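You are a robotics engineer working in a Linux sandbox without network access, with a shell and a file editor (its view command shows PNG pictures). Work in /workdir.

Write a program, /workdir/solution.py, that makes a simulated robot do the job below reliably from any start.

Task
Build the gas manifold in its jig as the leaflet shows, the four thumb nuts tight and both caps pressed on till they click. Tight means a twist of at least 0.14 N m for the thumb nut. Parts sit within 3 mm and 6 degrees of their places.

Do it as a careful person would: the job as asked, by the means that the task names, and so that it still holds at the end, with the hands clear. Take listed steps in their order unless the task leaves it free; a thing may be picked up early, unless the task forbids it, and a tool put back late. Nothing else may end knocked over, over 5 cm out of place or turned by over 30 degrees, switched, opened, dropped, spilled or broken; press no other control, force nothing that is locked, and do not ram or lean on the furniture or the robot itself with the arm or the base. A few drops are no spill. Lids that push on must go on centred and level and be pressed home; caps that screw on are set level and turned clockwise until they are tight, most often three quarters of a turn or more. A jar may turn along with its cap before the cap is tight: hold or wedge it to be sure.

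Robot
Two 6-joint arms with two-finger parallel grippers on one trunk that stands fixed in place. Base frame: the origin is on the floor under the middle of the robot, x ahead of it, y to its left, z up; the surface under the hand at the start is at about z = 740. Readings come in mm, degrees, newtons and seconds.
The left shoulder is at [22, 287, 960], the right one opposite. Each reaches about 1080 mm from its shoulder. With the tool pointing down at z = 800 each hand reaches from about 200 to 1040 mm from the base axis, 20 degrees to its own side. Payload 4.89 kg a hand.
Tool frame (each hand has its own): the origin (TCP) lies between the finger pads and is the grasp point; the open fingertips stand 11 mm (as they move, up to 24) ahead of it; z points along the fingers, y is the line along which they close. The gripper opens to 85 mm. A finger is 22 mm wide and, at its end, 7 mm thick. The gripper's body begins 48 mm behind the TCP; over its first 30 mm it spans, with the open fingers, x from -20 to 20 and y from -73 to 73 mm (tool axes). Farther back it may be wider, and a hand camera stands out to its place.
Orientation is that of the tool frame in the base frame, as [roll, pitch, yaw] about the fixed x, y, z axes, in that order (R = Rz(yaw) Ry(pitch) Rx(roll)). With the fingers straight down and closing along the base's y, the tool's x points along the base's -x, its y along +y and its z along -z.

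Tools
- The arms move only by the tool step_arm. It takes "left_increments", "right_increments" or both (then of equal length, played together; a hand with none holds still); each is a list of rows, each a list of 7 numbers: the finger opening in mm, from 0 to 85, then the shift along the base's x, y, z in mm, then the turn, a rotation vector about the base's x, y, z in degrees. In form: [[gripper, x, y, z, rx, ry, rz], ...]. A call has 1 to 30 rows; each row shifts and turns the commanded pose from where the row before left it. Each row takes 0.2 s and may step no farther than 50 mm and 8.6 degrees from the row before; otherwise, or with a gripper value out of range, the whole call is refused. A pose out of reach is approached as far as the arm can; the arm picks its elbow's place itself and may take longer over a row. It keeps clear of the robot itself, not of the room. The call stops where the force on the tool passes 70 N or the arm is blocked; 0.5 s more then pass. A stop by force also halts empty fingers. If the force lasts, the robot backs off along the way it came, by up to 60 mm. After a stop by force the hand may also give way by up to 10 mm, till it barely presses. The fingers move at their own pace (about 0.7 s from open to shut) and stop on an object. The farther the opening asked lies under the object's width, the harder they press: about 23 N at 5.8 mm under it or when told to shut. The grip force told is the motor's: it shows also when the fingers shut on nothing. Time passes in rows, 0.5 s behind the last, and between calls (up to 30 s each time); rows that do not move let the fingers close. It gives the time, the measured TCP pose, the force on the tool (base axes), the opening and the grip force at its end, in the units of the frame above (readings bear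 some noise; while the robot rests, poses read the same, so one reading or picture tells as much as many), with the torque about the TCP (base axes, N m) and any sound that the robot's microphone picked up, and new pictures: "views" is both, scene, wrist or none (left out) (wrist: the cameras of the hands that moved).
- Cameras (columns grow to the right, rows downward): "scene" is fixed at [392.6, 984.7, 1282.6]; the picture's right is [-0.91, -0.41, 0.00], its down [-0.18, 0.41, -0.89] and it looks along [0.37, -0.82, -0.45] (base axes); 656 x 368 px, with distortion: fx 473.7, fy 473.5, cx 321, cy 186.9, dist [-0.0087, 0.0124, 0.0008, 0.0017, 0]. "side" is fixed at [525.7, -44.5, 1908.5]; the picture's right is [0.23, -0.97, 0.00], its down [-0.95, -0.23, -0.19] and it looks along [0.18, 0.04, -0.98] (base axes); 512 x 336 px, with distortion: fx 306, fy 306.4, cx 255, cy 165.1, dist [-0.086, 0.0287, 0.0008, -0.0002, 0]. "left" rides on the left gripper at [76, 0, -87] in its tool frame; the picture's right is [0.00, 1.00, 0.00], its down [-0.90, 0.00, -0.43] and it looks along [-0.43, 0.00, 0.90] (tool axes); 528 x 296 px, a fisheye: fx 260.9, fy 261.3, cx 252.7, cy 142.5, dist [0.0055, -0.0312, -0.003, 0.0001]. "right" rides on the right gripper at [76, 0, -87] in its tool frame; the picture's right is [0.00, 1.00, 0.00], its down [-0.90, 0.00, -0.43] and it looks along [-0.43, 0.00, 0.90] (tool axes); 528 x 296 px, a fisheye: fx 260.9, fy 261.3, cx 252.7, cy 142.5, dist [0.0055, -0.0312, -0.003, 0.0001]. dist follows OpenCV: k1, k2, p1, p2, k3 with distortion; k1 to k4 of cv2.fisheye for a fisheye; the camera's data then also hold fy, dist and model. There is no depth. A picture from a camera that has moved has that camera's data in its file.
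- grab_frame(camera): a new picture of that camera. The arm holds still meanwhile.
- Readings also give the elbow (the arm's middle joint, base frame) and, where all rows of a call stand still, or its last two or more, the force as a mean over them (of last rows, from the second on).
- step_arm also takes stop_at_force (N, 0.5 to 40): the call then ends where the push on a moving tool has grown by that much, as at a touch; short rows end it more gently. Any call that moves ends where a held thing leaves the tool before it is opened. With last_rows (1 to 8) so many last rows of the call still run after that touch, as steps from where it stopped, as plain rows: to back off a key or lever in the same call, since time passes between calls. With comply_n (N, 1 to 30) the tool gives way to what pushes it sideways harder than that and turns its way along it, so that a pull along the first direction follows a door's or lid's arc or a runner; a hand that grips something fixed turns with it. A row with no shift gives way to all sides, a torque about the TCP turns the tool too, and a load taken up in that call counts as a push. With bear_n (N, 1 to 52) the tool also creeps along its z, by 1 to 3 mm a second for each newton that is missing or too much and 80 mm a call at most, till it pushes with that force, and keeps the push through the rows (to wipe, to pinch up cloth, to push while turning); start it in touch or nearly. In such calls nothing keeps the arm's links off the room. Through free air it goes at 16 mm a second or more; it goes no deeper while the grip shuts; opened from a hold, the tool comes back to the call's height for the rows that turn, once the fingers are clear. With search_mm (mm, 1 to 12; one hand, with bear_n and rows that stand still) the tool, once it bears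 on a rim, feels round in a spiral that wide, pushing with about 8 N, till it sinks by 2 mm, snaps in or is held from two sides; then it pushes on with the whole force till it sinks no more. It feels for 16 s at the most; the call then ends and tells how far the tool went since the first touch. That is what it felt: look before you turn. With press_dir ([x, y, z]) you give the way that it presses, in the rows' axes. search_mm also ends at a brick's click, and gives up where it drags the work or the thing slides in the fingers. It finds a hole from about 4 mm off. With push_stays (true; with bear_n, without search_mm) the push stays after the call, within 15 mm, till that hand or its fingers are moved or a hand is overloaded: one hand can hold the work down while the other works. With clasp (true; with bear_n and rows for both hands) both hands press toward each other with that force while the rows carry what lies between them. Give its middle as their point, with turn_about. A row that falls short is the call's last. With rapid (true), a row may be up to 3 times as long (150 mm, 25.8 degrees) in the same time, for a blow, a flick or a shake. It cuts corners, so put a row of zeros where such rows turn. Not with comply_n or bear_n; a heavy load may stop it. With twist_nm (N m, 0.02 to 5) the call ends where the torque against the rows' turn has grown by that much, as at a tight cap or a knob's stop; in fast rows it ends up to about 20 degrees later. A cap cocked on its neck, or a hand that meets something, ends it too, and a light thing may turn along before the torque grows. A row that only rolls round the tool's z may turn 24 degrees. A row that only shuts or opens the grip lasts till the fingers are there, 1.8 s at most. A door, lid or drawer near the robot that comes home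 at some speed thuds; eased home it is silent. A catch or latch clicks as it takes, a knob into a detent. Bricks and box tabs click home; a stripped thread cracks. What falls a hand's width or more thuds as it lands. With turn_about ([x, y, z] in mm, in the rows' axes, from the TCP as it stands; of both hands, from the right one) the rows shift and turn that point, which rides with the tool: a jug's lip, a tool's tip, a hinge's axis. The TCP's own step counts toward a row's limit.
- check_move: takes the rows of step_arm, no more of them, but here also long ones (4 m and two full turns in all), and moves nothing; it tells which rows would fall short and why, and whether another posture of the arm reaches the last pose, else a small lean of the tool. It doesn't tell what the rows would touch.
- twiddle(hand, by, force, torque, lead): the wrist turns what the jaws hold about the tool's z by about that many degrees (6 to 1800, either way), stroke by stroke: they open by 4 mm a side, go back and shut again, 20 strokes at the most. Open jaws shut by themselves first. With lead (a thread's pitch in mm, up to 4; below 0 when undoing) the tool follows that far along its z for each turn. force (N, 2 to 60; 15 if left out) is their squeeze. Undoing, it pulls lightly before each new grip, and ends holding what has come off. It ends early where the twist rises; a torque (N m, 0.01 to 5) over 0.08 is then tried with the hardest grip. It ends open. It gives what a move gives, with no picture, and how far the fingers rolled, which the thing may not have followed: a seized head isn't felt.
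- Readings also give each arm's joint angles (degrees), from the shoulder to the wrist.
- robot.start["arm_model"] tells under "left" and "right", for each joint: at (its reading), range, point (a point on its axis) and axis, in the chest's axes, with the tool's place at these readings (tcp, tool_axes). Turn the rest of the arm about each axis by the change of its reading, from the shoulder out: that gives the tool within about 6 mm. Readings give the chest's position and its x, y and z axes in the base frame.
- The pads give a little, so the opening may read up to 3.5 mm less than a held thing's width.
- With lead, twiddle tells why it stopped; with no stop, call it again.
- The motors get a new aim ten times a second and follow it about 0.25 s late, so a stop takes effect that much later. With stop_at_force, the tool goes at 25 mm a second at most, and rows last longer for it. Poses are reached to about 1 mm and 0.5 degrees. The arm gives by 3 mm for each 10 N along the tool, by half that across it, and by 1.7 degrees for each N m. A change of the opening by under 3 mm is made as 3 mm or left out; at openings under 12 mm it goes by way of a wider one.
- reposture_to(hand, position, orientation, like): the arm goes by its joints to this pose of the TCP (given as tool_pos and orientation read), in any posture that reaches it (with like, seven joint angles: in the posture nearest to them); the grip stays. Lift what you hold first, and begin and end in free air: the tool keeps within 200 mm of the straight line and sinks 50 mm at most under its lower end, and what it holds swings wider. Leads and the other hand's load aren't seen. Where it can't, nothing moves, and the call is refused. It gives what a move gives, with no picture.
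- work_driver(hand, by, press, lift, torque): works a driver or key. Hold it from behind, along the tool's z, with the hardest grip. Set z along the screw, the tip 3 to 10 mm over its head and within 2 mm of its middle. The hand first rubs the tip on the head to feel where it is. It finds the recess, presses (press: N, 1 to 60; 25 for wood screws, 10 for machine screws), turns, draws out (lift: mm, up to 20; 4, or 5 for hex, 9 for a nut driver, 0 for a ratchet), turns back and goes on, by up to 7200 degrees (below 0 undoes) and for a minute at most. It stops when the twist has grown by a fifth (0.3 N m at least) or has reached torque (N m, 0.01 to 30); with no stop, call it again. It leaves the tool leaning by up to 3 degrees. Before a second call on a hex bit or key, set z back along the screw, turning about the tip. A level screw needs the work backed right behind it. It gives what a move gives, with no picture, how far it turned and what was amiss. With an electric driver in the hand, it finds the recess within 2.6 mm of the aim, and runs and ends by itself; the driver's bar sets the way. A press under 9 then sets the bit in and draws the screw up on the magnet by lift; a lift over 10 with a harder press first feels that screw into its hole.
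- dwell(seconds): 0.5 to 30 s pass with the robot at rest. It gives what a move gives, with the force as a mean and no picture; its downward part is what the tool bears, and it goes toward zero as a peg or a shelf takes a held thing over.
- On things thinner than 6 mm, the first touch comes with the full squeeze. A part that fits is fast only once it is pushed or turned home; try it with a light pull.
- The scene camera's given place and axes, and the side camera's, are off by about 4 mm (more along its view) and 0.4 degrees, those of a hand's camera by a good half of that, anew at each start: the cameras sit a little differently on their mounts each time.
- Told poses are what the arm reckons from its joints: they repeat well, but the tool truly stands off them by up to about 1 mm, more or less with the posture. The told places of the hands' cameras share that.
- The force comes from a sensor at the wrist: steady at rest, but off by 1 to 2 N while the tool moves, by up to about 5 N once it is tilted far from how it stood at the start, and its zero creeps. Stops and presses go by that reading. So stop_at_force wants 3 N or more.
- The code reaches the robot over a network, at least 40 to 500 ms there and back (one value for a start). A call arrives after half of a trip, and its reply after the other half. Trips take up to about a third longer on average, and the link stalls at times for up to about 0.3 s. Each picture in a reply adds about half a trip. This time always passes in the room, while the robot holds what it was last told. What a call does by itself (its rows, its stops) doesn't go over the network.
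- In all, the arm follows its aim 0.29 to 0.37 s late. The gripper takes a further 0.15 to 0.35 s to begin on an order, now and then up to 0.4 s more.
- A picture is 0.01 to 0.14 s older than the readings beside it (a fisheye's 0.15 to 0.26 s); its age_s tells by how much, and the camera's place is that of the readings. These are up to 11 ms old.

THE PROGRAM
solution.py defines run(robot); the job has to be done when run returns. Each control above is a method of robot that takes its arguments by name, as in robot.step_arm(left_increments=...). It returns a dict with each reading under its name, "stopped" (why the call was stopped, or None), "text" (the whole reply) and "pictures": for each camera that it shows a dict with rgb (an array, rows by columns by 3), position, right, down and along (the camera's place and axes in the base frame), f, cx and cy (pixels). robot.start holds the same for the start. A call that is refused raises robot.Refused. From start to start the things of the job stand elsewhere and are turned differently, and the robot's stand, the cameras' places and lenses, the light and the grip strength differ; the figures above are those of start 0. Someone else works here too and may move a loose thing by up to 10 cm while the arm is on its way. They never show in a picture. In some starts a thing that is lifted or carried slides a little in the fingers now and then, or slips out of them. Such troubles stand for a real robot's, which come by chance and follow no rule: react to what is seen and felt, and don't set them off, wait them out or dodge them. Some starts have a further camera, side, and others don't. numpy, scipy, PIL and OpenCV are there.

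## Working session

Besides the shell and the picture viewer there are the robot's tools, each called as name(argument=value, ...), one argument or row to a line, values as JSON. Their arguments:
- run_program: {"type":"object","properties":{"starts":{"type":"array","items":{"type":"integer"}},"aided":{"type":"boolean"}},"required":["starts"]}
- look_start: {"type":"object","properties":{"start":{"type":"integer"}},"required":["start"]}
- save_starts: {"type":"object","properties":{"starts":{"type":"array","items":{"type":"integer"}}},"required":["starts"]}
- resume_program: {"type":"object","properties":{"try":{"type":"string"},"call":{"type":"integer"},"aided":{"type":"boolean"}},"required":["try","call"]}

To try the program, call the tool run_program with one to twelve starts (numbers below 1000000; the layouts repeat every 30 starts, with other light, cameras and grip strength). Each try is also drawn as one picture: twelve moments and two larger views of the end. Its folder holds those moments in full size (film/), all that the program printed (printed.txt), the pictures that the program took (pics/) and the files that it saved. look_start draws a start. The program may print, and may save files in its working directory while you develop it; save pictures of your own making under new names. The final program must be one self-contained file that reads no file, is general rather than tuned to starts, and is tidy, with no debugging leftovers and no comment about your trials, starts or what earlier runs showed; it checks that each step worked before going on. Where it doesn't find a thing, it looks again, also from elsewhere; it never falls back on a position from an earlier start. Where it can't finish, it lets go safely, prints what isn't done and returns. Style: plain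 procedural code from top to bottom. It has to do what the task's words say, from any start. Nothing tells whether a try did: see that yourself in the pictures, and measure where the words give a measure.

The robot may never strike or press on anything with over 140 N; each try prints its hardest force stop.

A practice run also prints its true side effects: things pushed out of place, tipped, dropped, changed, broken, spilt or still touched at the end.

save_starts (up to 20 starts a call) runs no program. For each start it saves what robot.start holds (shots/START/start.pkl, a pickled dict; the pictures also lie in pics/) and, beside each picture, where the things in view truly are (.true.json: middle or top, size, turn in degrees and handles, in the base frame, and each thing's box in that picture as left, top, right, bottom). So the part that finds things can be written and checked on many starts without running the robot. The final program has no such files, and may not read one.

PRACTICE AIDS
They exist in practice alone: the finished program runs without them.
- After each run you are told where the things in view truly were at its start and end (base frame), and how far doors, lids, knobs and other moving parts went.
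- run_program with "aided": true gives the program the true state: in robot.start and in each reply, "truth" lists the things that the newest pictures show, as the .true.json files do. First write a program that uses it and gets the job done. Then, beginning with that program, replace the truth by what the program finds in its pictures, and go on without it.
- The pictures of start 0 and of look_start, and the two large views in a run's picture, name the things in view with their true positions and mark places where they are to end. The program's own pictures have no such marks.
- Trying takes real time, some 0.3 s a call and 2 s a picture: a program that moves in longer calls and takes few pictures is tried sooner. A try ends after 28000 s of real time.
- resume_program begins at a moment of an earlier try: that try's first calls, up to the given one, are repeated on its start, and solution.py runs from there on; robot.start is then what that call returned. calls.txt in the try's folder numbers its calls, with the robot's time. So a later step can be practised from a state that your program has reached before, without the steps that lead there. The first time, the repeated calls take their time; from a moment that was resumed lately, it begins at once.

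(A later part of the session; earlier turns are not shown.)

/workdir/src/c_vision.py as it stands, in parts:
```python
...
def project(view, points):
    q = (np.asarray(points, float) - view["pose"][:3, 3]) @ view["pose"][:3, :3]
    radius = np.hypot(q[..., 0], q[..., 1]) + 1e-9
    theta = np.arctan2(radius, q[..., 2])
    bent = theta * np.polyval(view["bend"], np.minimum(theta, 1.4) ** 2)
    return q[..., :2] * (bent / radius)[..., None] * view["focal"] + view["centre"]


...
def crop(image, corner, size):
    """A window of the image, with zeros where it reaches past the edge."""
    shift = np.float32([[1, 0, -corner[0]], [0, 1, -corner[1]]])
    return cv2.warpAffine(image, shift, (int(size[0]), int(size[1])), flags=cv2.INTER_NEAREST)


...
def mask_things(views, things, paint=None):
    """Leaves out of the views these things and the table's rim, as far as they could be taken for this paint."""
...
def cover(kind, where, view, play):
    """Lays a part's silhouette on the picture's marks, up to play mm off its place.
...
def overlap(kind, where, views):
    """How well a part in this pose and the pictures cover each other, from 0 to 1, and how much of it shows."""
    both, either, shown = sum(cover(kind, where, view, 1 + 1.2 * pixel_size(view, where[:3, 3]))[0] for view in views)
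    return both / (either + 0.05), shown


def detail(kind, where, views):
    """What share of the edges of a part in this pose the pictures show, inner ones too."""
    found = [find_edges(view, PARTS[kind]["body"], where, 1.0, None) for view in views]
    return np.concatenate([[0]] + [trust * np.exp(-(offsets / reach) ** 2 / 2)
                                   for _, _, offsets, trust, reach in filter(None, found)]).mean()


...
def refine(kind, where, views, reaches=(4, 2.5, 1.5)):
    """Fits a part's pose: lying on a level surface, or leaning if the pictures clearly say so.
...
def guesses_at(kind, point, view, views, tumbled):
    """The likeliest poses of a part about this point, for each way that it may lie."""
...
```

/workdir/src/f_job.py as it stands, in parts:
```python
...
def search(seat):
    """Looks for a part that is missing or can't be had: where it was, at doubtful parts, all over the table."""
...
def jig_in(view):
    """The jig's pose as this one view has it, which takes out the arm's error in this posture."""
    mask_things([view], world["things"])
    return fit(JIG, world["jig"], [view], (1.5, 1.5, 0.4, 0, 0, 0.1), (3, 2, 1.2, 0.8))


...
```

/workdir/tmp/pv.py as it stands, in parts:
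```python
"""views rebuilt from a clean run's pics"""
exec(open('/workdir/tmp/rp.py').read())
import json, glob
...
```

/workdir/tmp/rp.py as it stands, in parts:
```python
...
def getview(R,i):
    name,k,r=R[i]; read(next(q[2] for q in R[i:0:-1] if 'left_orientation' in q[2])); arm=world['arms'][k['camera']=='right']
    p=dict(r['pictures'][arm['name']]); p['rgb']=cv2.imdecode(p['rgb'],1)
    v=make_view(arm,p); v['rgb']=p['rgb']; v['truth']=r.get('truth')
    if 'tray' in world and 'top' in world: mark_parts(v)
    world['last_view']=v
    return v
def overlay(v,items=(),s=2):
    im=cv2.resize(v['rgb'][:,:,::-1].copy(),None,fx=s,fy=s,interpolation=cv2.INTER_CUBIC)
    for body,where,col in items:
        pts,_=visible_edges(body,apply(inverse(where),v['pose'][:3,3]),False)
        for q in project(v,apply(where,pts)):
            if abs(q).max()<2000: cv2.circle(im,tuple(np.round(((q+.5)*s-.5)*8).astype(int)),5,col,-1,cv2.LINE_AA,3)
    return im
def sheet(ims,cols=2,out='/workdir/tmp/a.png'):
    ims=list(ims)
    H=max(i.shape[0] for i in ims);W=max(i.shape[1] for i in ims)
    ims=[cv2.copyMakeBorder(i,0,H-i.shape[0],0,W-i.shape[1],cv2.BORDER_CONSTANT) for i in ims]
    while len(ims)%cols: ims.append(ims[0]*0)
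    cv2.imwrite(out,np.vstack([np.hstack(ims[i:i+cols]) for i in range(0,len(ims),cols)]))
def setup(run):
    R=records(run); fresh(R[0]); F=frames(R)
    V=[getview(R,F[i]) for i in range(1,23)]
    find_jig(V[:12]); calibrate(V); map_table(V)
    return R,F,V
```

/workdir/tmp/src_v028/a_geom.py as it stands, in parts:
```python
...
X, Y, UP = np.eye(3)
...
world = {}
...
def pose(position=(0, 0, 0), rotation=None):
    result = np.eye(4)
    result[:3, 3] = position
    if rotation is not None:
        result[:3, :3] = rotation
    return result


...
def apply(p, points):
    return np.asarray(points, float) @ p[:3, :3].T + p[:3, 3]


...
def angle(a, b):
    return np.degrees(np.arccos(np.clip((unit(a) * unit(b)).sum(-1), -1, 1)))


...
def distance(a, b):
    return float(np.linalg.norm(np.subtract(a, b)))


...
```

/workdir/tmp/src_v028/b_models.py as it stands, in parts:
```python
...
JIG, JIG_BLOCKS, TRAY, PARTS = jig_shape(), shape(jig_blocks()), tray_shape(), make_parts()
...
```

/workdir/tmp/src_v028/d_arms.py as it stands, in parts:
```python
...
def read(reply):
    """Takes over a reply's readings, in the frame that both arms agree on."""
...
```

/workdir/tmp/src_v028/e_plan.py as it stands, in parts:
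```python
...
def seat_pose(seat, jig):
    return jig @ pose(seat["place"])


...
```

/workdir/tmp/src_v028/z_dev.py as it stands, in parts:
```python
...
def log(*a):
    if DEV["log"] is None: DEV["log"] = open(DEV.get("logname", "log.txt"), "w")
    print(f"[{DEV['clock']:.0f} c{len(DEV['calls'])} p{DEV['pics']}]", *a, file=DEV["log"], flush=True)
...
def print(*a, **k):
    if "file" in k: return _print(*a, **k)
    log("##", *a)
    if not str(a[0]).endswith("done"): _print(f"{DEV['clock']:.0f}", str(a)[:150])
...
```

```bash
cd /workdir && grep -h "CHECK" runs/029_*/log.txt | cut -c1-150; awk -F'[][ ]' '$2>=620' runs/029_start66/log.txt | cut -c1-230 | head -150
```

```text
[1701 c949 p154] CHECK test point cap [852. 245. 778.] tilt 0 s0.86
[1808 c1005 p163] CHECK test point cap [819. 240. 779.] tilt 0 s0.87
[1845 c1022 p167] CHECK test point cap [817. 225. 779.] tilt 0 s0.85
[2030 c1113 p181] CHECK inlet cap [ 693. -117.  783.] tilt 90 s0.92
[2091 c1143 p188] CHECK inlet cap [ 627. -120.  783.] tilt 90 s0.92
[2209 c1197 p197] CHECK inlet cap [ 695. -156.  783.] tilt 90 s0.92
[1590 c928 p143] CHECK test point cap [798. 241. 778.] tilt 0 s0.86 true-est [0.1 0.4 0.8] tilt 0
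[1683 c984 p152] CHECK test point cap [798. 239. 778.] tilt 0 s0.86 true-est [ 0.1  0.7 -0.4] tilt 0
[1722 c1005 p156] CHECK test point cap [799. 217. 778.] tilt 0 s0.84 true-est [ 0.   0.9 -0.4] tilt 1
[1818 c1064 p166] CHECK inlet cap [910. 323. 779.] tilt 0 s0.94 true-est [ 0.1  0.4 -0.3] tilt 0
[1859 c1088 p172] CHECK inlet cap [908. 305. 778.] tilt 0 s0.93 true-est [-0.3  0.5  0.7] tilt 0
[1894 c1108 p178] CHECK inlet cap [900. 276. 779.] tilt 0 s0.93 true-est [-0.3  0.5  0.3] tilt 0
[1717 c859 p140] CHECK test point cap [733. 336. 778.] tilt 0 s0.88
[1756 c875 p144] CHECK test point cap [754. 283. 778.] tilt 0 s0.85 true-est [-0.2  0.5 -0.1] tilt 0
[1793 c891 p148] CHECK test point cap [760. 270. 778.] tilt 0 s0.85 true-est [0.2 0.7 0.6] tilt 1
[1892 c942 p158] CHECK inlet cap [786. 324. 779.] tilt 0 s0.94 true-est [-1.2  0.3  0.4] tilt 0
[2015 c996 p167] CHECK inlet cap [ 696. -114.  783.] tilt 90 s0.92 true-est [0.2 0.2 0.4] tilt 88
[2073 c1024 p174] CHECK inlet cap [ 611. -122.  783.] tilt 90 s0.92 true-est [-0.3  0.2  0.3] tilt 90
[620 c385 p80]   descend left 0.8 lateral [-0.2 -0.4]
[624 c389 p81]   seated True seal [805.  25. 780.] tilt 0 s0.87 true-est [-0.8  0.2  0. ] tilt 0
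[624 c389 p81] ## seal at -38 mm: done
[624 c389 p81] plan direct 5.2 seal [ 809. -206.  750.] tilt 0 s0.87 true-est [-0.8  1.3  3.9] tilt 49 | r [ 806. -201.  773.] tilt 0 cam 0.0 yaw -60 -> r [799. -50. 803.] tilt 0 cam -0.0 yaw -0
[630 c393 p83]   found seal [ 810. -207.  750.] tilt 0 s0.89 true-est [-1.8  2.1  4. ] tilt 49 shown 1.00
[630 c393 p83] plan direct 4.2 seal [ 810. -207.  750.] tilt 0 s0.89 true-est [-1.8  2.1  4. ] tilt 49 | r [ 807. -202.  773.] tilt 0 cam 0.0 yaw -60 -> r [799. -50. 803.] tilt 0 cam -0.0 yaw -0
[642 c401 p83]   descend left 0.0 lateral [ 0.1 -0. ]
[643 c402 p83]   grasp opening 12.9
[649 c406 p84]   hover jig [0.1 0.3 0.2] seal [805. -50. 799.] tilt 0 s0.89 true-est [-2.9 -0.8  4.3] tilt 50
[658 c413 p84]   descend left 1.6 lateral [-0.5 -0.5]
[663 c417 p85]   seated True seal [805. -50. 780.] tilt 0 s0.89 true-est [-4.6 -0.8  4. ] tilt 90
[663 c417 p85] ## seal at -112 mm: done
[663 c417 p85] plan direct 1.6 pipe [981. 354. 773.] tilt 0 s0.73 true-est [-1.6  0.  -0.4] tilt 0 | l [978. 354. 773.] tilt 12 cam 0.2 yaw -3 -> l [805.  47. 806.] tilt 12 cam 0.2 yaw 90
[676 c424 p88]   found pipe [981. 354. 773.] tilt 0 s0.78 true-est [-1.6 -0.   0.1] tilt 0 shown 0.98
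[676 c424 p88] plan direct 0.6 pipe [981. 354. 773.] tilt 0 s0.78 true-est [-1.6 -0.   0.1] tilt 0 | l [978. 354. 773.] tilt 12 cam 0.2 yaw -3 -> l [805.  47. 806.] tilt 12 cam 0.2 yaw 90
[684 c428 p88]   descend left -0.2 lateral [0.2 0. ]
[685 c429 p88]   grasp opening 16.8
[692 c433 p89]   hover jig [0.4 0.1 0.4] pipe [805.  49. 834.] tilt 0 s0.78 true-est [ 0.2 -1.3  0.4] tilt 0
[699 c437 p89]   descend left 4.4 lateral [-0.3  1. ]
[708 c438 p89]     step_arm stopped in row 4 (left hand): it sank and bears again, or is held from two  {'the left tool went since the first touch': [-2.6, -3.5, 0.2]}
[711 c441 p90]   hover jig [0.1 0.4 0.5] pipe [804.  50. 833.] tilt 0 s0.78 true-est [ 0.6 -0.8  1.1] tilt 2
[721 c448 p90]   descend left 3.4 lateral [0.1 0.7]
[729 c449 p90]     step_arm stopped in row 4 (left hand): it sank and bears again, or is held from two  {'the left tool went since the first touch': [1.8, 0.7, -0.6]}
[743 c460 p91]   descend left 2.6 lateral [ 0.2 -0.4]
[745 c461 p91] ## the pipe doesn't sit right
[746 c462 p91] search pipe 0 [804.8  62.3 773.3]
[780 c487 p103]   found pipe [807.  51. 810.] tilt 2 s0.51 true-est [-1.4 -1.1  1.8] tilt 2 shown 0.66
[780 c487 p103]   found test point cap [654. 436. 748.] tilt 0 s0.79 shown 1.00
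[780 c487 p103]   found inlet cap [687. 230. 749.] tilt 0 s0.89 shown 1.00
[780 c487 p103]   found saddle [ 673. -211.  752.] tilt 0 s0.89 true-est [-0.2 -0.3  0.5] tilt 0 shown 1.00
[780 c487 p103]   found saddle [694. -36. 751.] tilt 0 s0.82 true-est [ 0.1 -0.1  0.6] tilt 0 shown 1.00
[780 c487 p103]   found nut [ 686. -118.  749.] tilt 78 s0.84 true-est [-1.3 -0.2  0.1] tilt 78 shown 1.00
[780 c487 p103]   found nut [ 914. -416.  749.] tilt 78 s0.82 true-est [-0.6  0.   0.1] tilt 77 shown 1.00
[780 c487 p103]   found saddle [ 725. -279.  752.] tilt 0 s0.87 true-est [ 0.1 -0.4  0.5] tilt 0 shown 1.00
[780 c487 p103]   found nut [929. -77. 749.] tilt 78 s0.83 shown 1.00
[780 c487 p103]   found nut [926.   9. 749.] tilt 78 s0.81 true-est [-0.1 -1.5  0.1] tilt 77 shown 1.00
[780 c487 p103]   found saddle [ 809. -434.  752.] tilt 0 s0.87 true-est [-0.4 -0.1  0.5] tilt 0 shown 1.00
[780 c487 p103] things 19 True
[780 c487 p103] plan direct 1.3 pipe [807.  51. 810.] tilt 2 s0.51 true-est [-1.4 -1.1  1.8] tilt 2 | l [807.  52. 810.] tilt 2 cam 0.0 yaw -90 -> l [805.  50. 807.] tilt 0 cam -0.0 yaw -90
[802 c494 p106]   found pipe [807.  51. 810.] tilt 3 s0.62 true-est [-1.3 -1.1  2. ] tilt 2 shown 0.39
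[802 c494 p106] plan direct 0.4 pipe [807.  51. 810.] tilt 3 s0.62 true-est [-1.3 -1.1  2. ] tilt 2 | l [807.  52. 810.] tilt 3 cam 0.0 yaw -90 -> l [805.  50. 807.] tilt 0 cam -0.0 yaw -90
[814 c502 p106]   descend left -0.7 lateral [ 0.4 -0.4]
[816 c503 p106]   grasp opening 16.8
[820 c507 p107]   hover jig [0.3 0.2 0.3] pipe [805.  50. 834.] tilt 0 s0.62 true-est [-0.9 -0.9  2.4] tilt 2
[830 c514 p107]   descend left 6.0 lateral [0.6 0.2]
[836 c515 p107]     step_arm stopped in row 4 (left hand): it sank and bears again, or is held from two  {'the left tool went since the first touch': [-1.6, 0.5, -0.2]}
[848 c524 p108]   descend left 0.1 lateral [-0.3  0.1]
[863 c536 p109]   descend left -0.1 lateral [-0.2 -0.7]
[865 c537 p109] ## pipe at 0 mm: done
[865 c537 p109] plan direct 2.0 saddle [694. -36. 751.] tilt 0 s0.82 true-est [ 0.1 -0.1  0.6] tilt 0 | l [694. -36. 779.] tilt 0 cam -0.0 yaw -69 -> l [805. 175. 817.] tilt 0 cam -0.0 yaw -0
[870 c542 p111]   found saddle [694. -36. 752.] tilt 0 s0.89 true-est [-0.  -0.1  0.4] tilt 0 shown 1.00
[870 c542 p111] plan direct 1.1 saddle [694. -36. 752.] tilt 0 s0.89 true-est [-0.  -0.1  0.4] tilt 0 | l [694. -36. 779.] tilt 0 cam 0.0 yaw -70 -> l [805. 175. 817.] tilt 0 cam -0.0 yaw -0
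[882 c550 p111]   descend left -0.5 lateral [-0.9 -0.1]
[884 c551 p111]   grasp opening 18.2
[887 c553 p111] DROP saddle [-50.   17.3  76. ]
[888 c554 p111] ## the saddle slipped out of the fingers
[890 c555 p111] search saddle 0 [754.8  79.4 804.4]
[902 c561 p114]   found saddle [655.  11. 749.] tilt 90 s0.77 true-est [-0.   0.1 -0.5] tilt 90 shown 1.00
[902 c561 p114] plan direct 2.2 saddle [ 673. -211.  752.] tilt 0 s0.89 true-est [-0.2 -0.3  0.5] tilt 0 | l [ 673. -211.  779.] tilt 0 cam 0.0 yaw -117 -> l [805. 175. 817.] tilt 0 cam -0.0 yaw -0
[911 c565 p116]   found saddle [ 674. -211.  752.] tilt 0 s0.88 true-est [-0.7  0.3  0.5] tilt 0 shown 1.00
[911 c565 p116] plan direct 1.2 saddle [ 674. -211.  752.] tilt 0 s0.88 true-est [-0.7  0.3  0.5] tilt 0 | l [ 674. -211.  779.] tilt 0 cam -0.0 yaw -117 -> l [805. 175. 817.] tilt 0 cam -0.0 yaw -0
[922 c572 p116]   descend left -0.6 lateral [ 0.1 -0.1]
[924 c573 p116]   grasp opening 18.2
[931 c577 p117]   hover jig [-0.5 -0.3  0.2] saddle [805. 174. 818.] tilt 0 s0.88 true-est [-0.7 -0.3  0.2] tilt 0
[937 c581 p117]   descend left 6.3 lateral [ 0.7 -0.3]
[951 c592 p118]   descend left -0.1 lateral [ 0.4 -0.6]
[952 c593 p118] ## saddle at 112 mm: done
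[952 c593 p118] plan direct 2.2 saddle [ 809. -434.  752.] tilt 0 s0.87 true-est [-0.4 -0.1  0.5] tilt 0 | r [ 806. -434.  779.] tilt 10 cam 0.2 yaw -1 -> r [801. 100. 817.] tilt 10 cam 0.2 yaw -0
[962 c599 p120]   found saddle [ 810. -434.  752.] tilt 0 s0.90 true-est [-0.6 -0.5  0.5] tilt 0 shown 1.00
[962 c599 p120] plan direct 1.2 saddle [ 810. -434.  752.] tilt 0 s0.90 true-est [-0.6 -0.5  0.5] tilt 0 | r [ 806. -433.  779.] tilt 10 cam 0.2 yaw -1 -> r [801. 100. 817.] tilt 10 cam 0.2 yaw -0
[970 c603 p120]   descend left -0.9 lateral [-0.2 -0. ]
[971 c604 p120]   grasp opening 18.2
[978 c608 p121]   hover jig [ 0.9  0.1 -0.3] saddle [805. 100. 818.] tilt 0 s0.90 true-est [-0.9 -0.5  0.2] tilt 1
[988 c615 p121]   descend left 7.6 lateral [-0.1 -0.3]
[1009 c627 p122]   descend left -0.2 lateral [ 0.2 -0.2]
[1010 c628 p122] ## saddle at 38 mm: done
[1010 c628 p122] plan direct 2.0 saddle [ 725. -279.  752.] tilt 0 s0.87 true-est [ 0.1 -0.4  0.5] tilt 0 | r [ 725. -279.  779.] tilt 0 cam -0.0 yaw 40 -> r [805.  25. 817.] tilt 0 cam -0.0 yaw -0
[1020 c634 p124]   found saddle [ 725. -278.  752.] tilt 0 s0.89 true-est [-0.1 -1.   0.4] tilt 0 shown 1.00
[1020 c634 p124] plan direct 1.1 saddle [ 725. -278.  752.] tilt 0 s0.89 true-est [-0.1 -1.   0.4] tilt 0 | r [ 725. -278.  779.] tilt 0 cam 0.0 yaw 40 -> r [805.  25. 817.] tilt 0 cam -0.0 yaw -0
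[1033 c642 p124]   descend left -0.3 lateral [-0.2  0.8]
[1034 c643 p124]   grasp opening 18.2
[1041 c647 p125]   hover jig [-0.2  0.1 -0.1] saddle [805.  24. 818.] tilt 0 s0.89 true-est [-0.6 -0.4  0.3] tilt 1
[1051 c654 p125]   descend left 6.4 lateral [0.1 0.8]
[1060 c661 p126]   descend left 0.1 lateral [ 0.1 -0.1]
[1061 c662 p126] ## saddle at -38 mm: done
[1061 c662 p126] plan relay 11.6 saddle [655.  11. 749.] tilt 90 s0.77 true-est [-0.   0.1 -0.5] tilt 90 | l [647.  23. 768.] tilt 34 cam 0.6 yaw -56 -> l [703. -24. 766.] tilt 56 cam -0.8 yaw 60
[1074 c668 p128]   found saddle [655.  11. 749.] tilt 90 s0.82 true-est [-0.3  0.5  0. ] tilt 90 shown 1.00
[1074 c668 p128] plan relay 10.7 saddle [655.  11. 749.] tilt 90 s0.82 true-est [-0.3  0.5  0. ] tilt 90 | l [647.  23. 767.] tilt 34 cam 0.6 yaw -56 -> l [703. -24. 766.] tilt 56 cam -0.8 yaw 60
[1087 c676 p128]   descend left -0.2 lateral [-0.2 -0.3]
[1088 c677 p128]   grasp opening 21.4
[1105 c687 p128]   descend left -0.0 lateral [0.9 0.3]
[1108 c689 p128] plan direct 2.0 saddle [694. -40. 752.] tilt 0 s0.82 | l [694. -40. 779.] tilt 0 cam 0.0 yaw -30 -> l [805. -50. 817.] tilt 0 cam -0.0 yaw -0
[1117 c694 p130]   found saddle [695. -40. 751.] tilt 0 s0.88 true-est [-0.3 -0.5  0.5] tilt 0 shown 1.00
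[1117 c694 p130] plan direct 1.0 saddle [695. -40. 751.] tilt 0 s0.88 true-est [-0.3 -0.5  0.5] tilt 0 | l [695. -40. 779.] tilt 0 cam -0.0 yaw -30 -> l [805. -50. 817.] tilt 0 cam -0.0 yaw -0
[1124 c698 p130]   descend left -0.4 lateral [-0.1 -0.4]
[1126 c699 p130]   grasp opening 18.2
[1131 c703 p131]   hover jig [-0.4  0.2  0.6] saddle [805. -51. 818.] tilt 0 s0.88 true-est [-0.8  0.   0.3] tilt 0
[1141 c710 p131]   descend left 10.9 lateral [ 0.2 -1. ]
[1149 c711 p131]     step_arm stopped in row 4 (left hand): it sank and bears again, or is held from two  {'the left tool went since the first touch': [2.6, 0.7, -4.5]}
[1158 c718 p132]   descend left 2.7 lateral [-0.1 -0.2]
[1169 c728 p133]   descend left 2.8 lateral [-0.3 -0.5]
[1170 c729 p133]     step_arm  {}
[1178 c735 p133]   descend left 2.6 lateral [0.1 0.8]
[1179 c736 p133] ## the saddle doesn't sit right
[1181 c737 p133] search saddle 0 [804.6 -50.2 778. ]
[1198 c744 p136] search saddle 1 None
[1236 c770 p148]   found test point cap [654. 436. 748.] tilt 0 s0.76 shown 0.99
[1236 c770 p148]   found inlet cap [687. 230. 749.] tilt 0 s0.89 shown 1.00
[1236 c770 p148]   found nut [ 686. -118.  749.] tilt 78 s0.80 true-est [-0.8 -0.1  0.1] tilt 78 shown 1.00
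[1236 c770 p148]   found nut [ 913. -416.  749.] tilt 78 s0.79 true-est [-0.5  0.   0. ] tilt 77 shown 1.00
[1236 c770 p148]   found nut [929. -78. 749.] tilt 78 s0.80 shown 1.00
[1236 c770 p148]   found nut [925.   9. 749.] tilt 78 s0.79 true-est [ 0.6 -1.1  0. ] tilt 77 shown 1.00
[1236 c770 p148] things 18 False
[1236 c770 p148] plan: none for saddle []
[1236 c770 p148] search saddle 2 None
[1279 c789 p157] plan: none for saddle []
[1279 c789 p157] search saddle 3 None
[1314 c814 p169]   found test point cap [654. 436. 748.] tilt 0 s0.79 shown 1.00
[1314 c814 p169]   found inlet cap [687. 231. 749.] tilt 0 s0.90 shown 1.00
[1314 c814 p169]   found nut [ 686. -118.  749.] tilt 78 s0.83 true-est [-1.2  0.   0.1] tilt 78 shown 1.00
[1314 c814 p169]   found nut [ 914. -416.  749.] tilt 78 s0.82 true-est [-0.7 -0.   0.2] tilt 77 shown 1.00
[1314 c814 p169]   found nut [929. -78. 749.] tilt 78 s0.82 shown 1.00
[1314 c814 p169]   found nut [926.   8. 749.] tilt 78 s0.79 true-est [ 0.1 -0.4 -0. ] tilt 77 shown 1.00
[1314 c814 p169] things 18 False
[1314 c814 p169] plan: none for saddle []
[1314 c814 p169] search saddle 4 None
[1356 c840 p181]   found test point cap [654. 436. 748.] tilt 0 s0.76 shown 0.99
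[1356 c840 p181]   found inlet cap [687. 231. 749.] tilt 0 s0.89 shown 1.00
[1356 c840 p181]   found nut [ 686. -118.  749.] tilt 78 s0.83 true-est [-1.5 -0.   0.1] tilt 78 shown 1.00
[1356 c840 p181]   found nut [ 914. -416.  749.] tilt 78 s0.82 true-est [-0.7  0.1  0.1] tilt 77 shown 1.00
[1356 c840 p181]   found nut [929. -77. 749.] tilt 78 s0.82 shown 1.00
[1356 c840 p181]   found nut [926.   9. 749.] tilt 78 s0.80 true-est [ 0.4 -1.1  0. ] tilt 77 shown 1.00
[1356 c840 p181] things 18 False
[1356 c840 p181] plan: none for saddle []
[1356 c840 p181] search saddle 5 None
[1400 c859 p190] plan: none for saddle []
[1400 c859 p190] search saddle 6 None
[1435 c884 p202]   found test point cap [654. 436. 748.] tilt 0 s0.77 shown 1.00
[1435 c884 p202]   found inlet cap [688. 230. 749.] tilt 0 s0.91 shown 1.00
[1435 c884 p202]   found nut [ 686. -118.  749.] tilt 78 s0.85 true-est [-1.2 -0.3  0. ] tilt 78 shown 1.00
[1435 c884 p202]   found nut [ 913. -416.  749.] tilt 78 s0.80 true-est [-0.3  0.2  0.1] tilt 77 shown 1.00
[1435 c884 p202]   found nut [929. -77. 749.] tilt 78 s0.81 shown 1.00
[1435 c884 p202]   found nut [925.   9. 749.] tilt 78 s0.81 true-est [ 0.9 -0.8  0. ] tilt 77 shown 1.00
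[1435 c884 p202] things 18 False
[1435 c884 p202] plan: none for saddle []
[1435 c884 p202] search saddle 7 None
[1479 c910 p214]   found test point cap [654. 436. 748.] tilt 0 s0.80 shown 0.99
[1479 c910 p214]   found inlet cap [687. 231. 749.] tilt 0 s0.87 shown 1.00
[1479 c910 p214]   found nut [ 686. -118.  749.] tilt 78 s0.82 true-est [-1.1 -0.2  0.1] tilt 78 shown 1.00
[1479 c910 p214]   found nut [ 913. -416.  749.] tilt 78 s0.80 true-est [-0.1  0.   0.1] tilt 77 shown 1.00
```

```bash
cd /workdir && awk -F'[][ ]' '$2>=480 && $2<=535' runs/029_start66/log.txt | cut -c1-230; cat > tmp/q22.py <<'EOF'
exec(open('/workdir/tmp/rp.py').read())
R,F,V=setup('029_start66')
ims=[]
for p in map(int,sys.argv[1:]):
    v=getview(R,F[p]); T=[t for t in v['truth'] if 'seal' in t['name']]
    t=min(T,key=lambda t:distance(t['centre'],(808,-205,754) if p<84 else (803,-50,784))) if T else {'centre':(808,-205,754)}
    c=project(v,np.array(t['centre'])); im=crop(v['rgb'][:,:,::-1].copy(),c-(45,45),(90,90))
    im=cv2.resize(im,None,fx=4,fy=4,interpolation=cv2.INTER_CUBIC); cv2.putText(im,str(p),(4,18),0,.6,(0,0,255),2); ims.append(im)
sheet(ims,4)
EOF
grep -n "DROP seal" runs/029_start66/log.txt
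```

```text
[487 c290 p64]   descend left -0.2 lateral [ 0.2 -0.3]
[488 c291 p64]   grasp opening 14.5
[492 c293 p64] DROP seal [   3.8 -187.    63.2]
[494 c294 p64] ## the seal slipped out of the fingers
[495 c295 p64] search seal 0 [ 808.3 -124.9  801.2]
[507 c301 p67]   found seal [ 809. -206.  750.] tilt 0 s0.87 true-est [-0.8  1.3  3.9] tilt 49 shown 0.83
[516 c305 p68]   seated True valve [798. 175. 772.] tilt 0 s0.85 true-est [0.5 0.1 0. ] tilt 0
[524 c311 p69]   descend left -0.9 lateral [-0.2  0.2]
[530 c316 p70]   seated True valve [797. 100. 772.] tilt 0 s0.82 true-est [-0.4  0.1  0. ] tilt 0
80:[492 c293 p64] DROP seal [   3.8 -187.    63.2]
```

```bash
cd /workdir/tmp && export OMP_NUM_THREADS=1 && python q22.py 65 66 67 82 83 84 85 89
```

```text
(no output)
```

View /workdir/tmp/a.png

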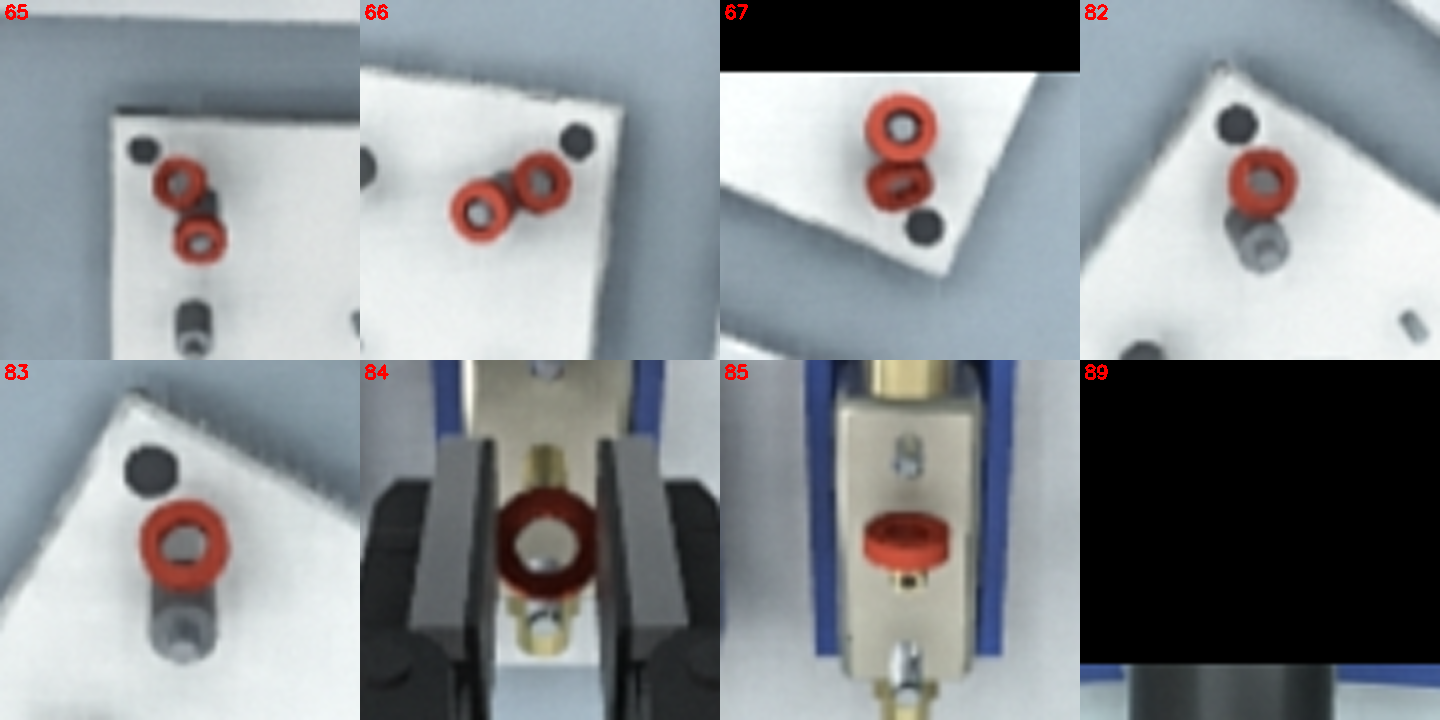

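```bash
cd /workdir/tmp && cat > q23.py <<'EOF'
exec(open('/workdir/tmp/rp.py').read())
import re,glob
for run in sys.argv[1:]:
    L=[(int(m[1]),m[2],m[3]) for m in re.finditer(r'p(\d+)\]   seated (\w+) seal (.*)',open(f'/workdir/runs/{run}/log.txt').read())]
    if not L: continue
    R,F,V=setup(run); out=[]
    for p,ok,rest in L:
        v=getview(R,F[p]); y=float(re.findall(r'-?\d+\.',rest)[1])
        seat=min([s for s in world['seats'] if s['kind']=='seal'],key=lambda s:abs(seat_pose(s,world['jig'])[1,3]-y))
        jig=jig_in(v); mask_things([v],[],'red')
        (b,e,_),sh=cover('seal',seat_pose(seat,jig),v,6)
        m=re.search(r'true-est.*tilt (\d+)',rest); tilt=int(m[1]) if m else -1
        out.append(f"{b/(e+.05):.2f}/{np.linalg.norm(sh):.1f}"+('' if ok=='True' else 'F')+(f'(tilt{tilt})' if 5<tilt<175 else ''))
    print(run,' '.join(out),flush=True)
EOF
export OMP_NUM_THREADS=1; time python q23.py 029_start66 029_start41 029_start53 029_start1037 026_start4 026_start12 026_start19 026_start27 025_start3 025_start10 025_start21 025_start26 024_start2 024_start9 024_start17 024_start22 023_start35 023_start38 023_start104 023_start135 019_start32 019_start35 019_start40 019_start58
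```

```text
029_start66 0.85/0.0 0.87/0.8 0.86/0.0 0.86/0.8 0.87/0.0 0.70/2.3(tilt90)
029_start41 0.87/0.0 0.87/0.7 0.86/0.0 0.87/0.0
029_start53 0.87/0.7 0.87/0.0 0.87/0.0 0.87/0.0
029_start1037 0.88/0.7 0.86/0.7 0.87/0.7 0.87/0.7 0.85/0.7 0.88/0.0
026_start4 0.85/0.0 0.87/0.7 0.86/1.3 0.86/0.8 0.87/0.7
026_start12 0.84/1.0 0.87/1.6 0.88/0.6 0.87/1.0 0.85/1.6 0.86/1.6 0.87/0.0 0.86/0.7
026_start19 0.85/0.8 0.88/0.8 0.86/0.8 0.87/0.8 0.85/1.0
026_start27 0.84/1.5 0.85/1.0 0.86/1.0 0.87/1.0 0.86/0.7
025_start3 0.84/0.0 0.87/0.6 0.87/0.6
025_start10 0.83/0.9 0.83/1.0
025_start21 0.87/0.8 0.86/0.8 0.84/0.0 0.83/0.7 0.86/0.7 0.86/1.0 0.86/0.6 0.86/0.7 0.85/1.0 0.86/0.7
025_start26 0.83/0.9 0.87/1.0
024_start2 0.88/0.8 0.88/0.7 0.87/6.4F
024_start9 0.87/0.7 0.86/0.8 0.85/0.0 0.86/0.0
024_start17 0.86/1.0 0.85/0.0 0.86/0.0
024_start22 0.82/0.8 0.87/1.0 0.87/1.0
023_start35 0.86/0.0 0.88/1.0 0.42/6.7F(tilt139) 0.62/3.2 0.86/1.5
023_start38 0.85/1.3 0.87/1.5 0.87/1.0 0.87/0.7
023_start104 0.83/1.0 0.82/0.0 0.87/1.0 0.87/1.0
023_start135 0.89/0.0 0.88/1.0 0.87/1.5 0.87/1.4
019_start32 0.86/0.8 0.88/0.6 0.88/0.6
019_start40 0.83/1.1 0.83/0.9
real	2m9.544s
user	2m5.143s
sys	0m2.586s
```

```bash
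cd /workdir/tmp && grep -n "seated.*seal\|seal.*sit\|seal at" ../runs/023_start35/log.txt | cut -c1-170; cat > q24.py <<'EOF'
exec(open('/workdir/tmp/rp.py').read())
R,F,V=setup('029_start66')
for ps,other in (((65,66,67),True),((82,83),False)):
    views=[getview(R,F[p]) for p in ps]
    world['things']=[{'kind':'seal','pose':world['tray']@pose((-26,y,22)),'seat':None} for y in (60,)] if other else []
    mask_things(views,world['things'],'red')
    point=np.array([809,-205,752.]); view=views[-1] if not other else views[1]
    for tumbled in (False,True):
        G=sorted(guesses_at('seal',point,view,views,tumbled),key=lambda g:-g[0])
        for g in G[:7]:
            m,s,w=refine('seal',g[2],views,(5,3,1.5))
            print(ps,tumbled,f'guess {g[0]:.2f} tilt {angle(g[2][:3,2],UP):.0f} -> merit {m:.2f} score {s:.2f} tilt {angle(w[:3,2],UP):.0f}',apply(w,2*UP).round(),f"ov {overlap('seal',w,views)[0]:.2f} det {detail('seal',w,views):.2f}")
EOF
export OMP_NUM_THREADS=1; python q24.py
```

```text
53:[326 c179 p42]   seated True seal [805. 275. 780.] tilt 0 s0.88 true-est [-1. -0.  0.] tilt 0
54:[326 c179 p42] ## seal at 112 mm: done
65:[372 c207 p48]   seated True seal [805. 200. 780.] tilt 0 s0.88 true-est [ 0.1 -1.   0. ] tilt 0
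66:[372 c207 p48] ## seal at 38 mm: done
74:[414 c233 p52]   seated False seal [805. 125. 780.] tilt 0 s0.85 true-est [-12.8  -3.    4. ] tilt 139
75:[414 c233 p52] ## the seal doesn't sit right
89:[501 c273 p61]   seated True seal [805. 125. 780.] tilt 0 s0.82 true-est [-0.8 -1.   0. ] tilt 0
90:[501 c273 p61] ## seal at -38 mm: done
112:[626 c336 p74]   seated True seal [805.  50. 780.] tilt 0 s0.90 true-est [-0.8 -1.   0. ] tilt 180
113:[626 c336 p74] ## seal at -112 mm: done
(65, 66, 67) False guess 0.87 tilt 0 -> merit 1.11 score 0.87 tilt 0 [ 809. -206.  750.] ov 0.87 det 0.80
(65, 66, 67) False guess 0.78 tilt 0 -> merit 1.11 score 0.87 tilt 0 [ 809. -206.  750.] ov 0.87 det 0.80
(65, 66, 67) False guess 0.70 tilt 90 -> merit 0.91 score 0.70 tilt 90 [ 808. -204.  755.] ov 0.73 det 0.69
(65, 66, 67) False guess 0.70 tilt 0 -> merit 1.11 score 0.87 tilt 0 [ 809. -206.  750.] ov 0.87 det 0.80
(65, 66, 67) False guess 0.47 tilt 90 -> merit 0.90 score 0.69 tilt 90 [ 808. -203.  755.] ov 0.72 det 0.70
(65, 66, 67) False guess 0.47 tilt 90 -> merit 0.90 score 0.69 tilt 90 [ 808. -203.  755.] ov 0.72 det 0.70
(65, 66, 67) True guess 0.87 tilt 0 -> merit 1.11 score 0.87 tilt 0 [ 809. -206.  750.] ov 0.87 det 0.80
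(65, 66, 67) True guess 0.87 tilt 180 -> merit 1.11 score 0.87 tilt 0 [ 809. -206.  750.] ov 0.87 det 0.80
(65, 66, 67) True guess 0.84 tilt 45 -> merit 1.11 score 0.87 tilt 0 [ 809. -206.  750.] ov 0.87 det 0.80
(65, 66, 67) True guess 0.84 tilt 135 -> merit 1.11 score 0.87 tilt 0 [ 809. -206.  750.] ov 0.87 det 0.80
(65, 66, 67) True guess 0.82 tilt 45 -> merit 1.11 score 0.87 tilt 0 [ 809. -206.  750.] ov 0.87 det 0.81
(65, 66, 67) True guess 0.82 tilt 135 -> merit 1.11 score 0.87 tilt 0 [ 809. -206.  750.] ov 0.87 det 0.81
(65, 66, 67) True guess 0.82 tilt 45 -> merit 1.11 score 0.87 tilt 0 [ 809. -206.  750.] ov 0.87 det 0.80
(82, 83) False guess 0.90 tilt 0 -> merit 1.12 score 0.89 tilt 0 [ 810. -207.  750.] ov 0.89 det 0.79
(82, 83) False guess 0.81 tilt 0 -> merit 1.12 score 0.88 tilt 0 [ 810. -207.  750.] ov 0.88 det 0.79
(82, 83) False guess 0.80 tilt 0 -> merit 1.13 score 0.89 tilt 0 [ 810. -207.  750.] ov 0.89 det 0.79
(82, 83) False guess 0.65 tilt 90 -> merit 0.90 score 0.71 tilt 90 [ 808. -205.  755.] ov 0.72 det 0.64
(82, 83) False guess 0.64 tilt 90 -> merit 0.90 score 0.70 tilt 90 [ 808. -204.  755.] ov 0.72 det 0.66
(82, 83) False guess 0.64 tilt 90 -> merit 0.90 score 0.70 tilt 90 [ 808. -204.  755.] ov 0.72 det 0.66
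(82, 83) True guess 0.90 tilt 0 -> merit 1.12 score 0.89 tilt 0 [ 810. -207.  750.] ov 0.89 det 0.79
(82, 83) True guess 0.90 tilt 180 -> merit 1.12 score 0.89 tilt 0 [ 810. -207.  750.] ov 0.89 det 0.79
(82, 83) True guess 0.90 tilt 45 -> merit 1.08 score 0.82 tilt 46 [ 809. -206.  752.] ov 0.89 det 0.86
(82, 83) True guess 0.90 tilt 135 -> merit 1.08 score 0.82 tilt 46 [ 809. -206.  752.] ov 0.89 det 0.86
(82, 83) True guess 0.89 tilt 45 -> merit 1.08 score 0.82 tilt 47 [ 809. -206.  752.] ov 0.90 det 0.86
(82, 83) True guess 0.89 tilt 135 -> merit 1.08 score 0.82 tilt 47 [ 809. -206.  752.] ov 0.90 det 0.86
(82, 83) True guess 0.89 tilt 45 -> merit 1.12 score 0.89 tilt 0 [ 810. -207.  750.] ov 0.89 det 0.80
```

```bash
cd /workdir/tmp && cat > q25.py <<'EOF'
exec(open('/workdir/tmp/rp.py').read())
R,F,V=setup('023_start35'); ims=[]
for p in (48,61):
    v=getview(R,F[p]); seat=world['seats'][5 if p==48 else 6]; jig=jig_in(v); print(p,(jig-world['jig'])[:3,3],v['opening']); mask_things([v],[],'red')
    print(cover('seal',seat_pose(seat,jig),v,6))
    ims.append(overlay(v,[(PARTS['seal']['body'],seat_pose(seat,jig),(0,255,0))],1)); ims.append(cv2.cvtColor((v['red']*200+v['free']*55).astype(np.uint8),cv2.COLOR_GRAY2BGR))
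sheet(ims,2)
EOF
export OMP_NUM_THREADS=1; python q25.py
```

```text
48 [ 0.06 -0.07  0.09] 69.4
(array([0.94, 1.02, 1.  ], dtype=float32), array([ 0.8 , -0.63,  0.  ]))
61 [ 0.5   0.53 -0.8 ] 70.6
(array([0.98, 1.53, 1.  ], dtype=float32), array([-2.98, -1.23,  0.  ]))
```

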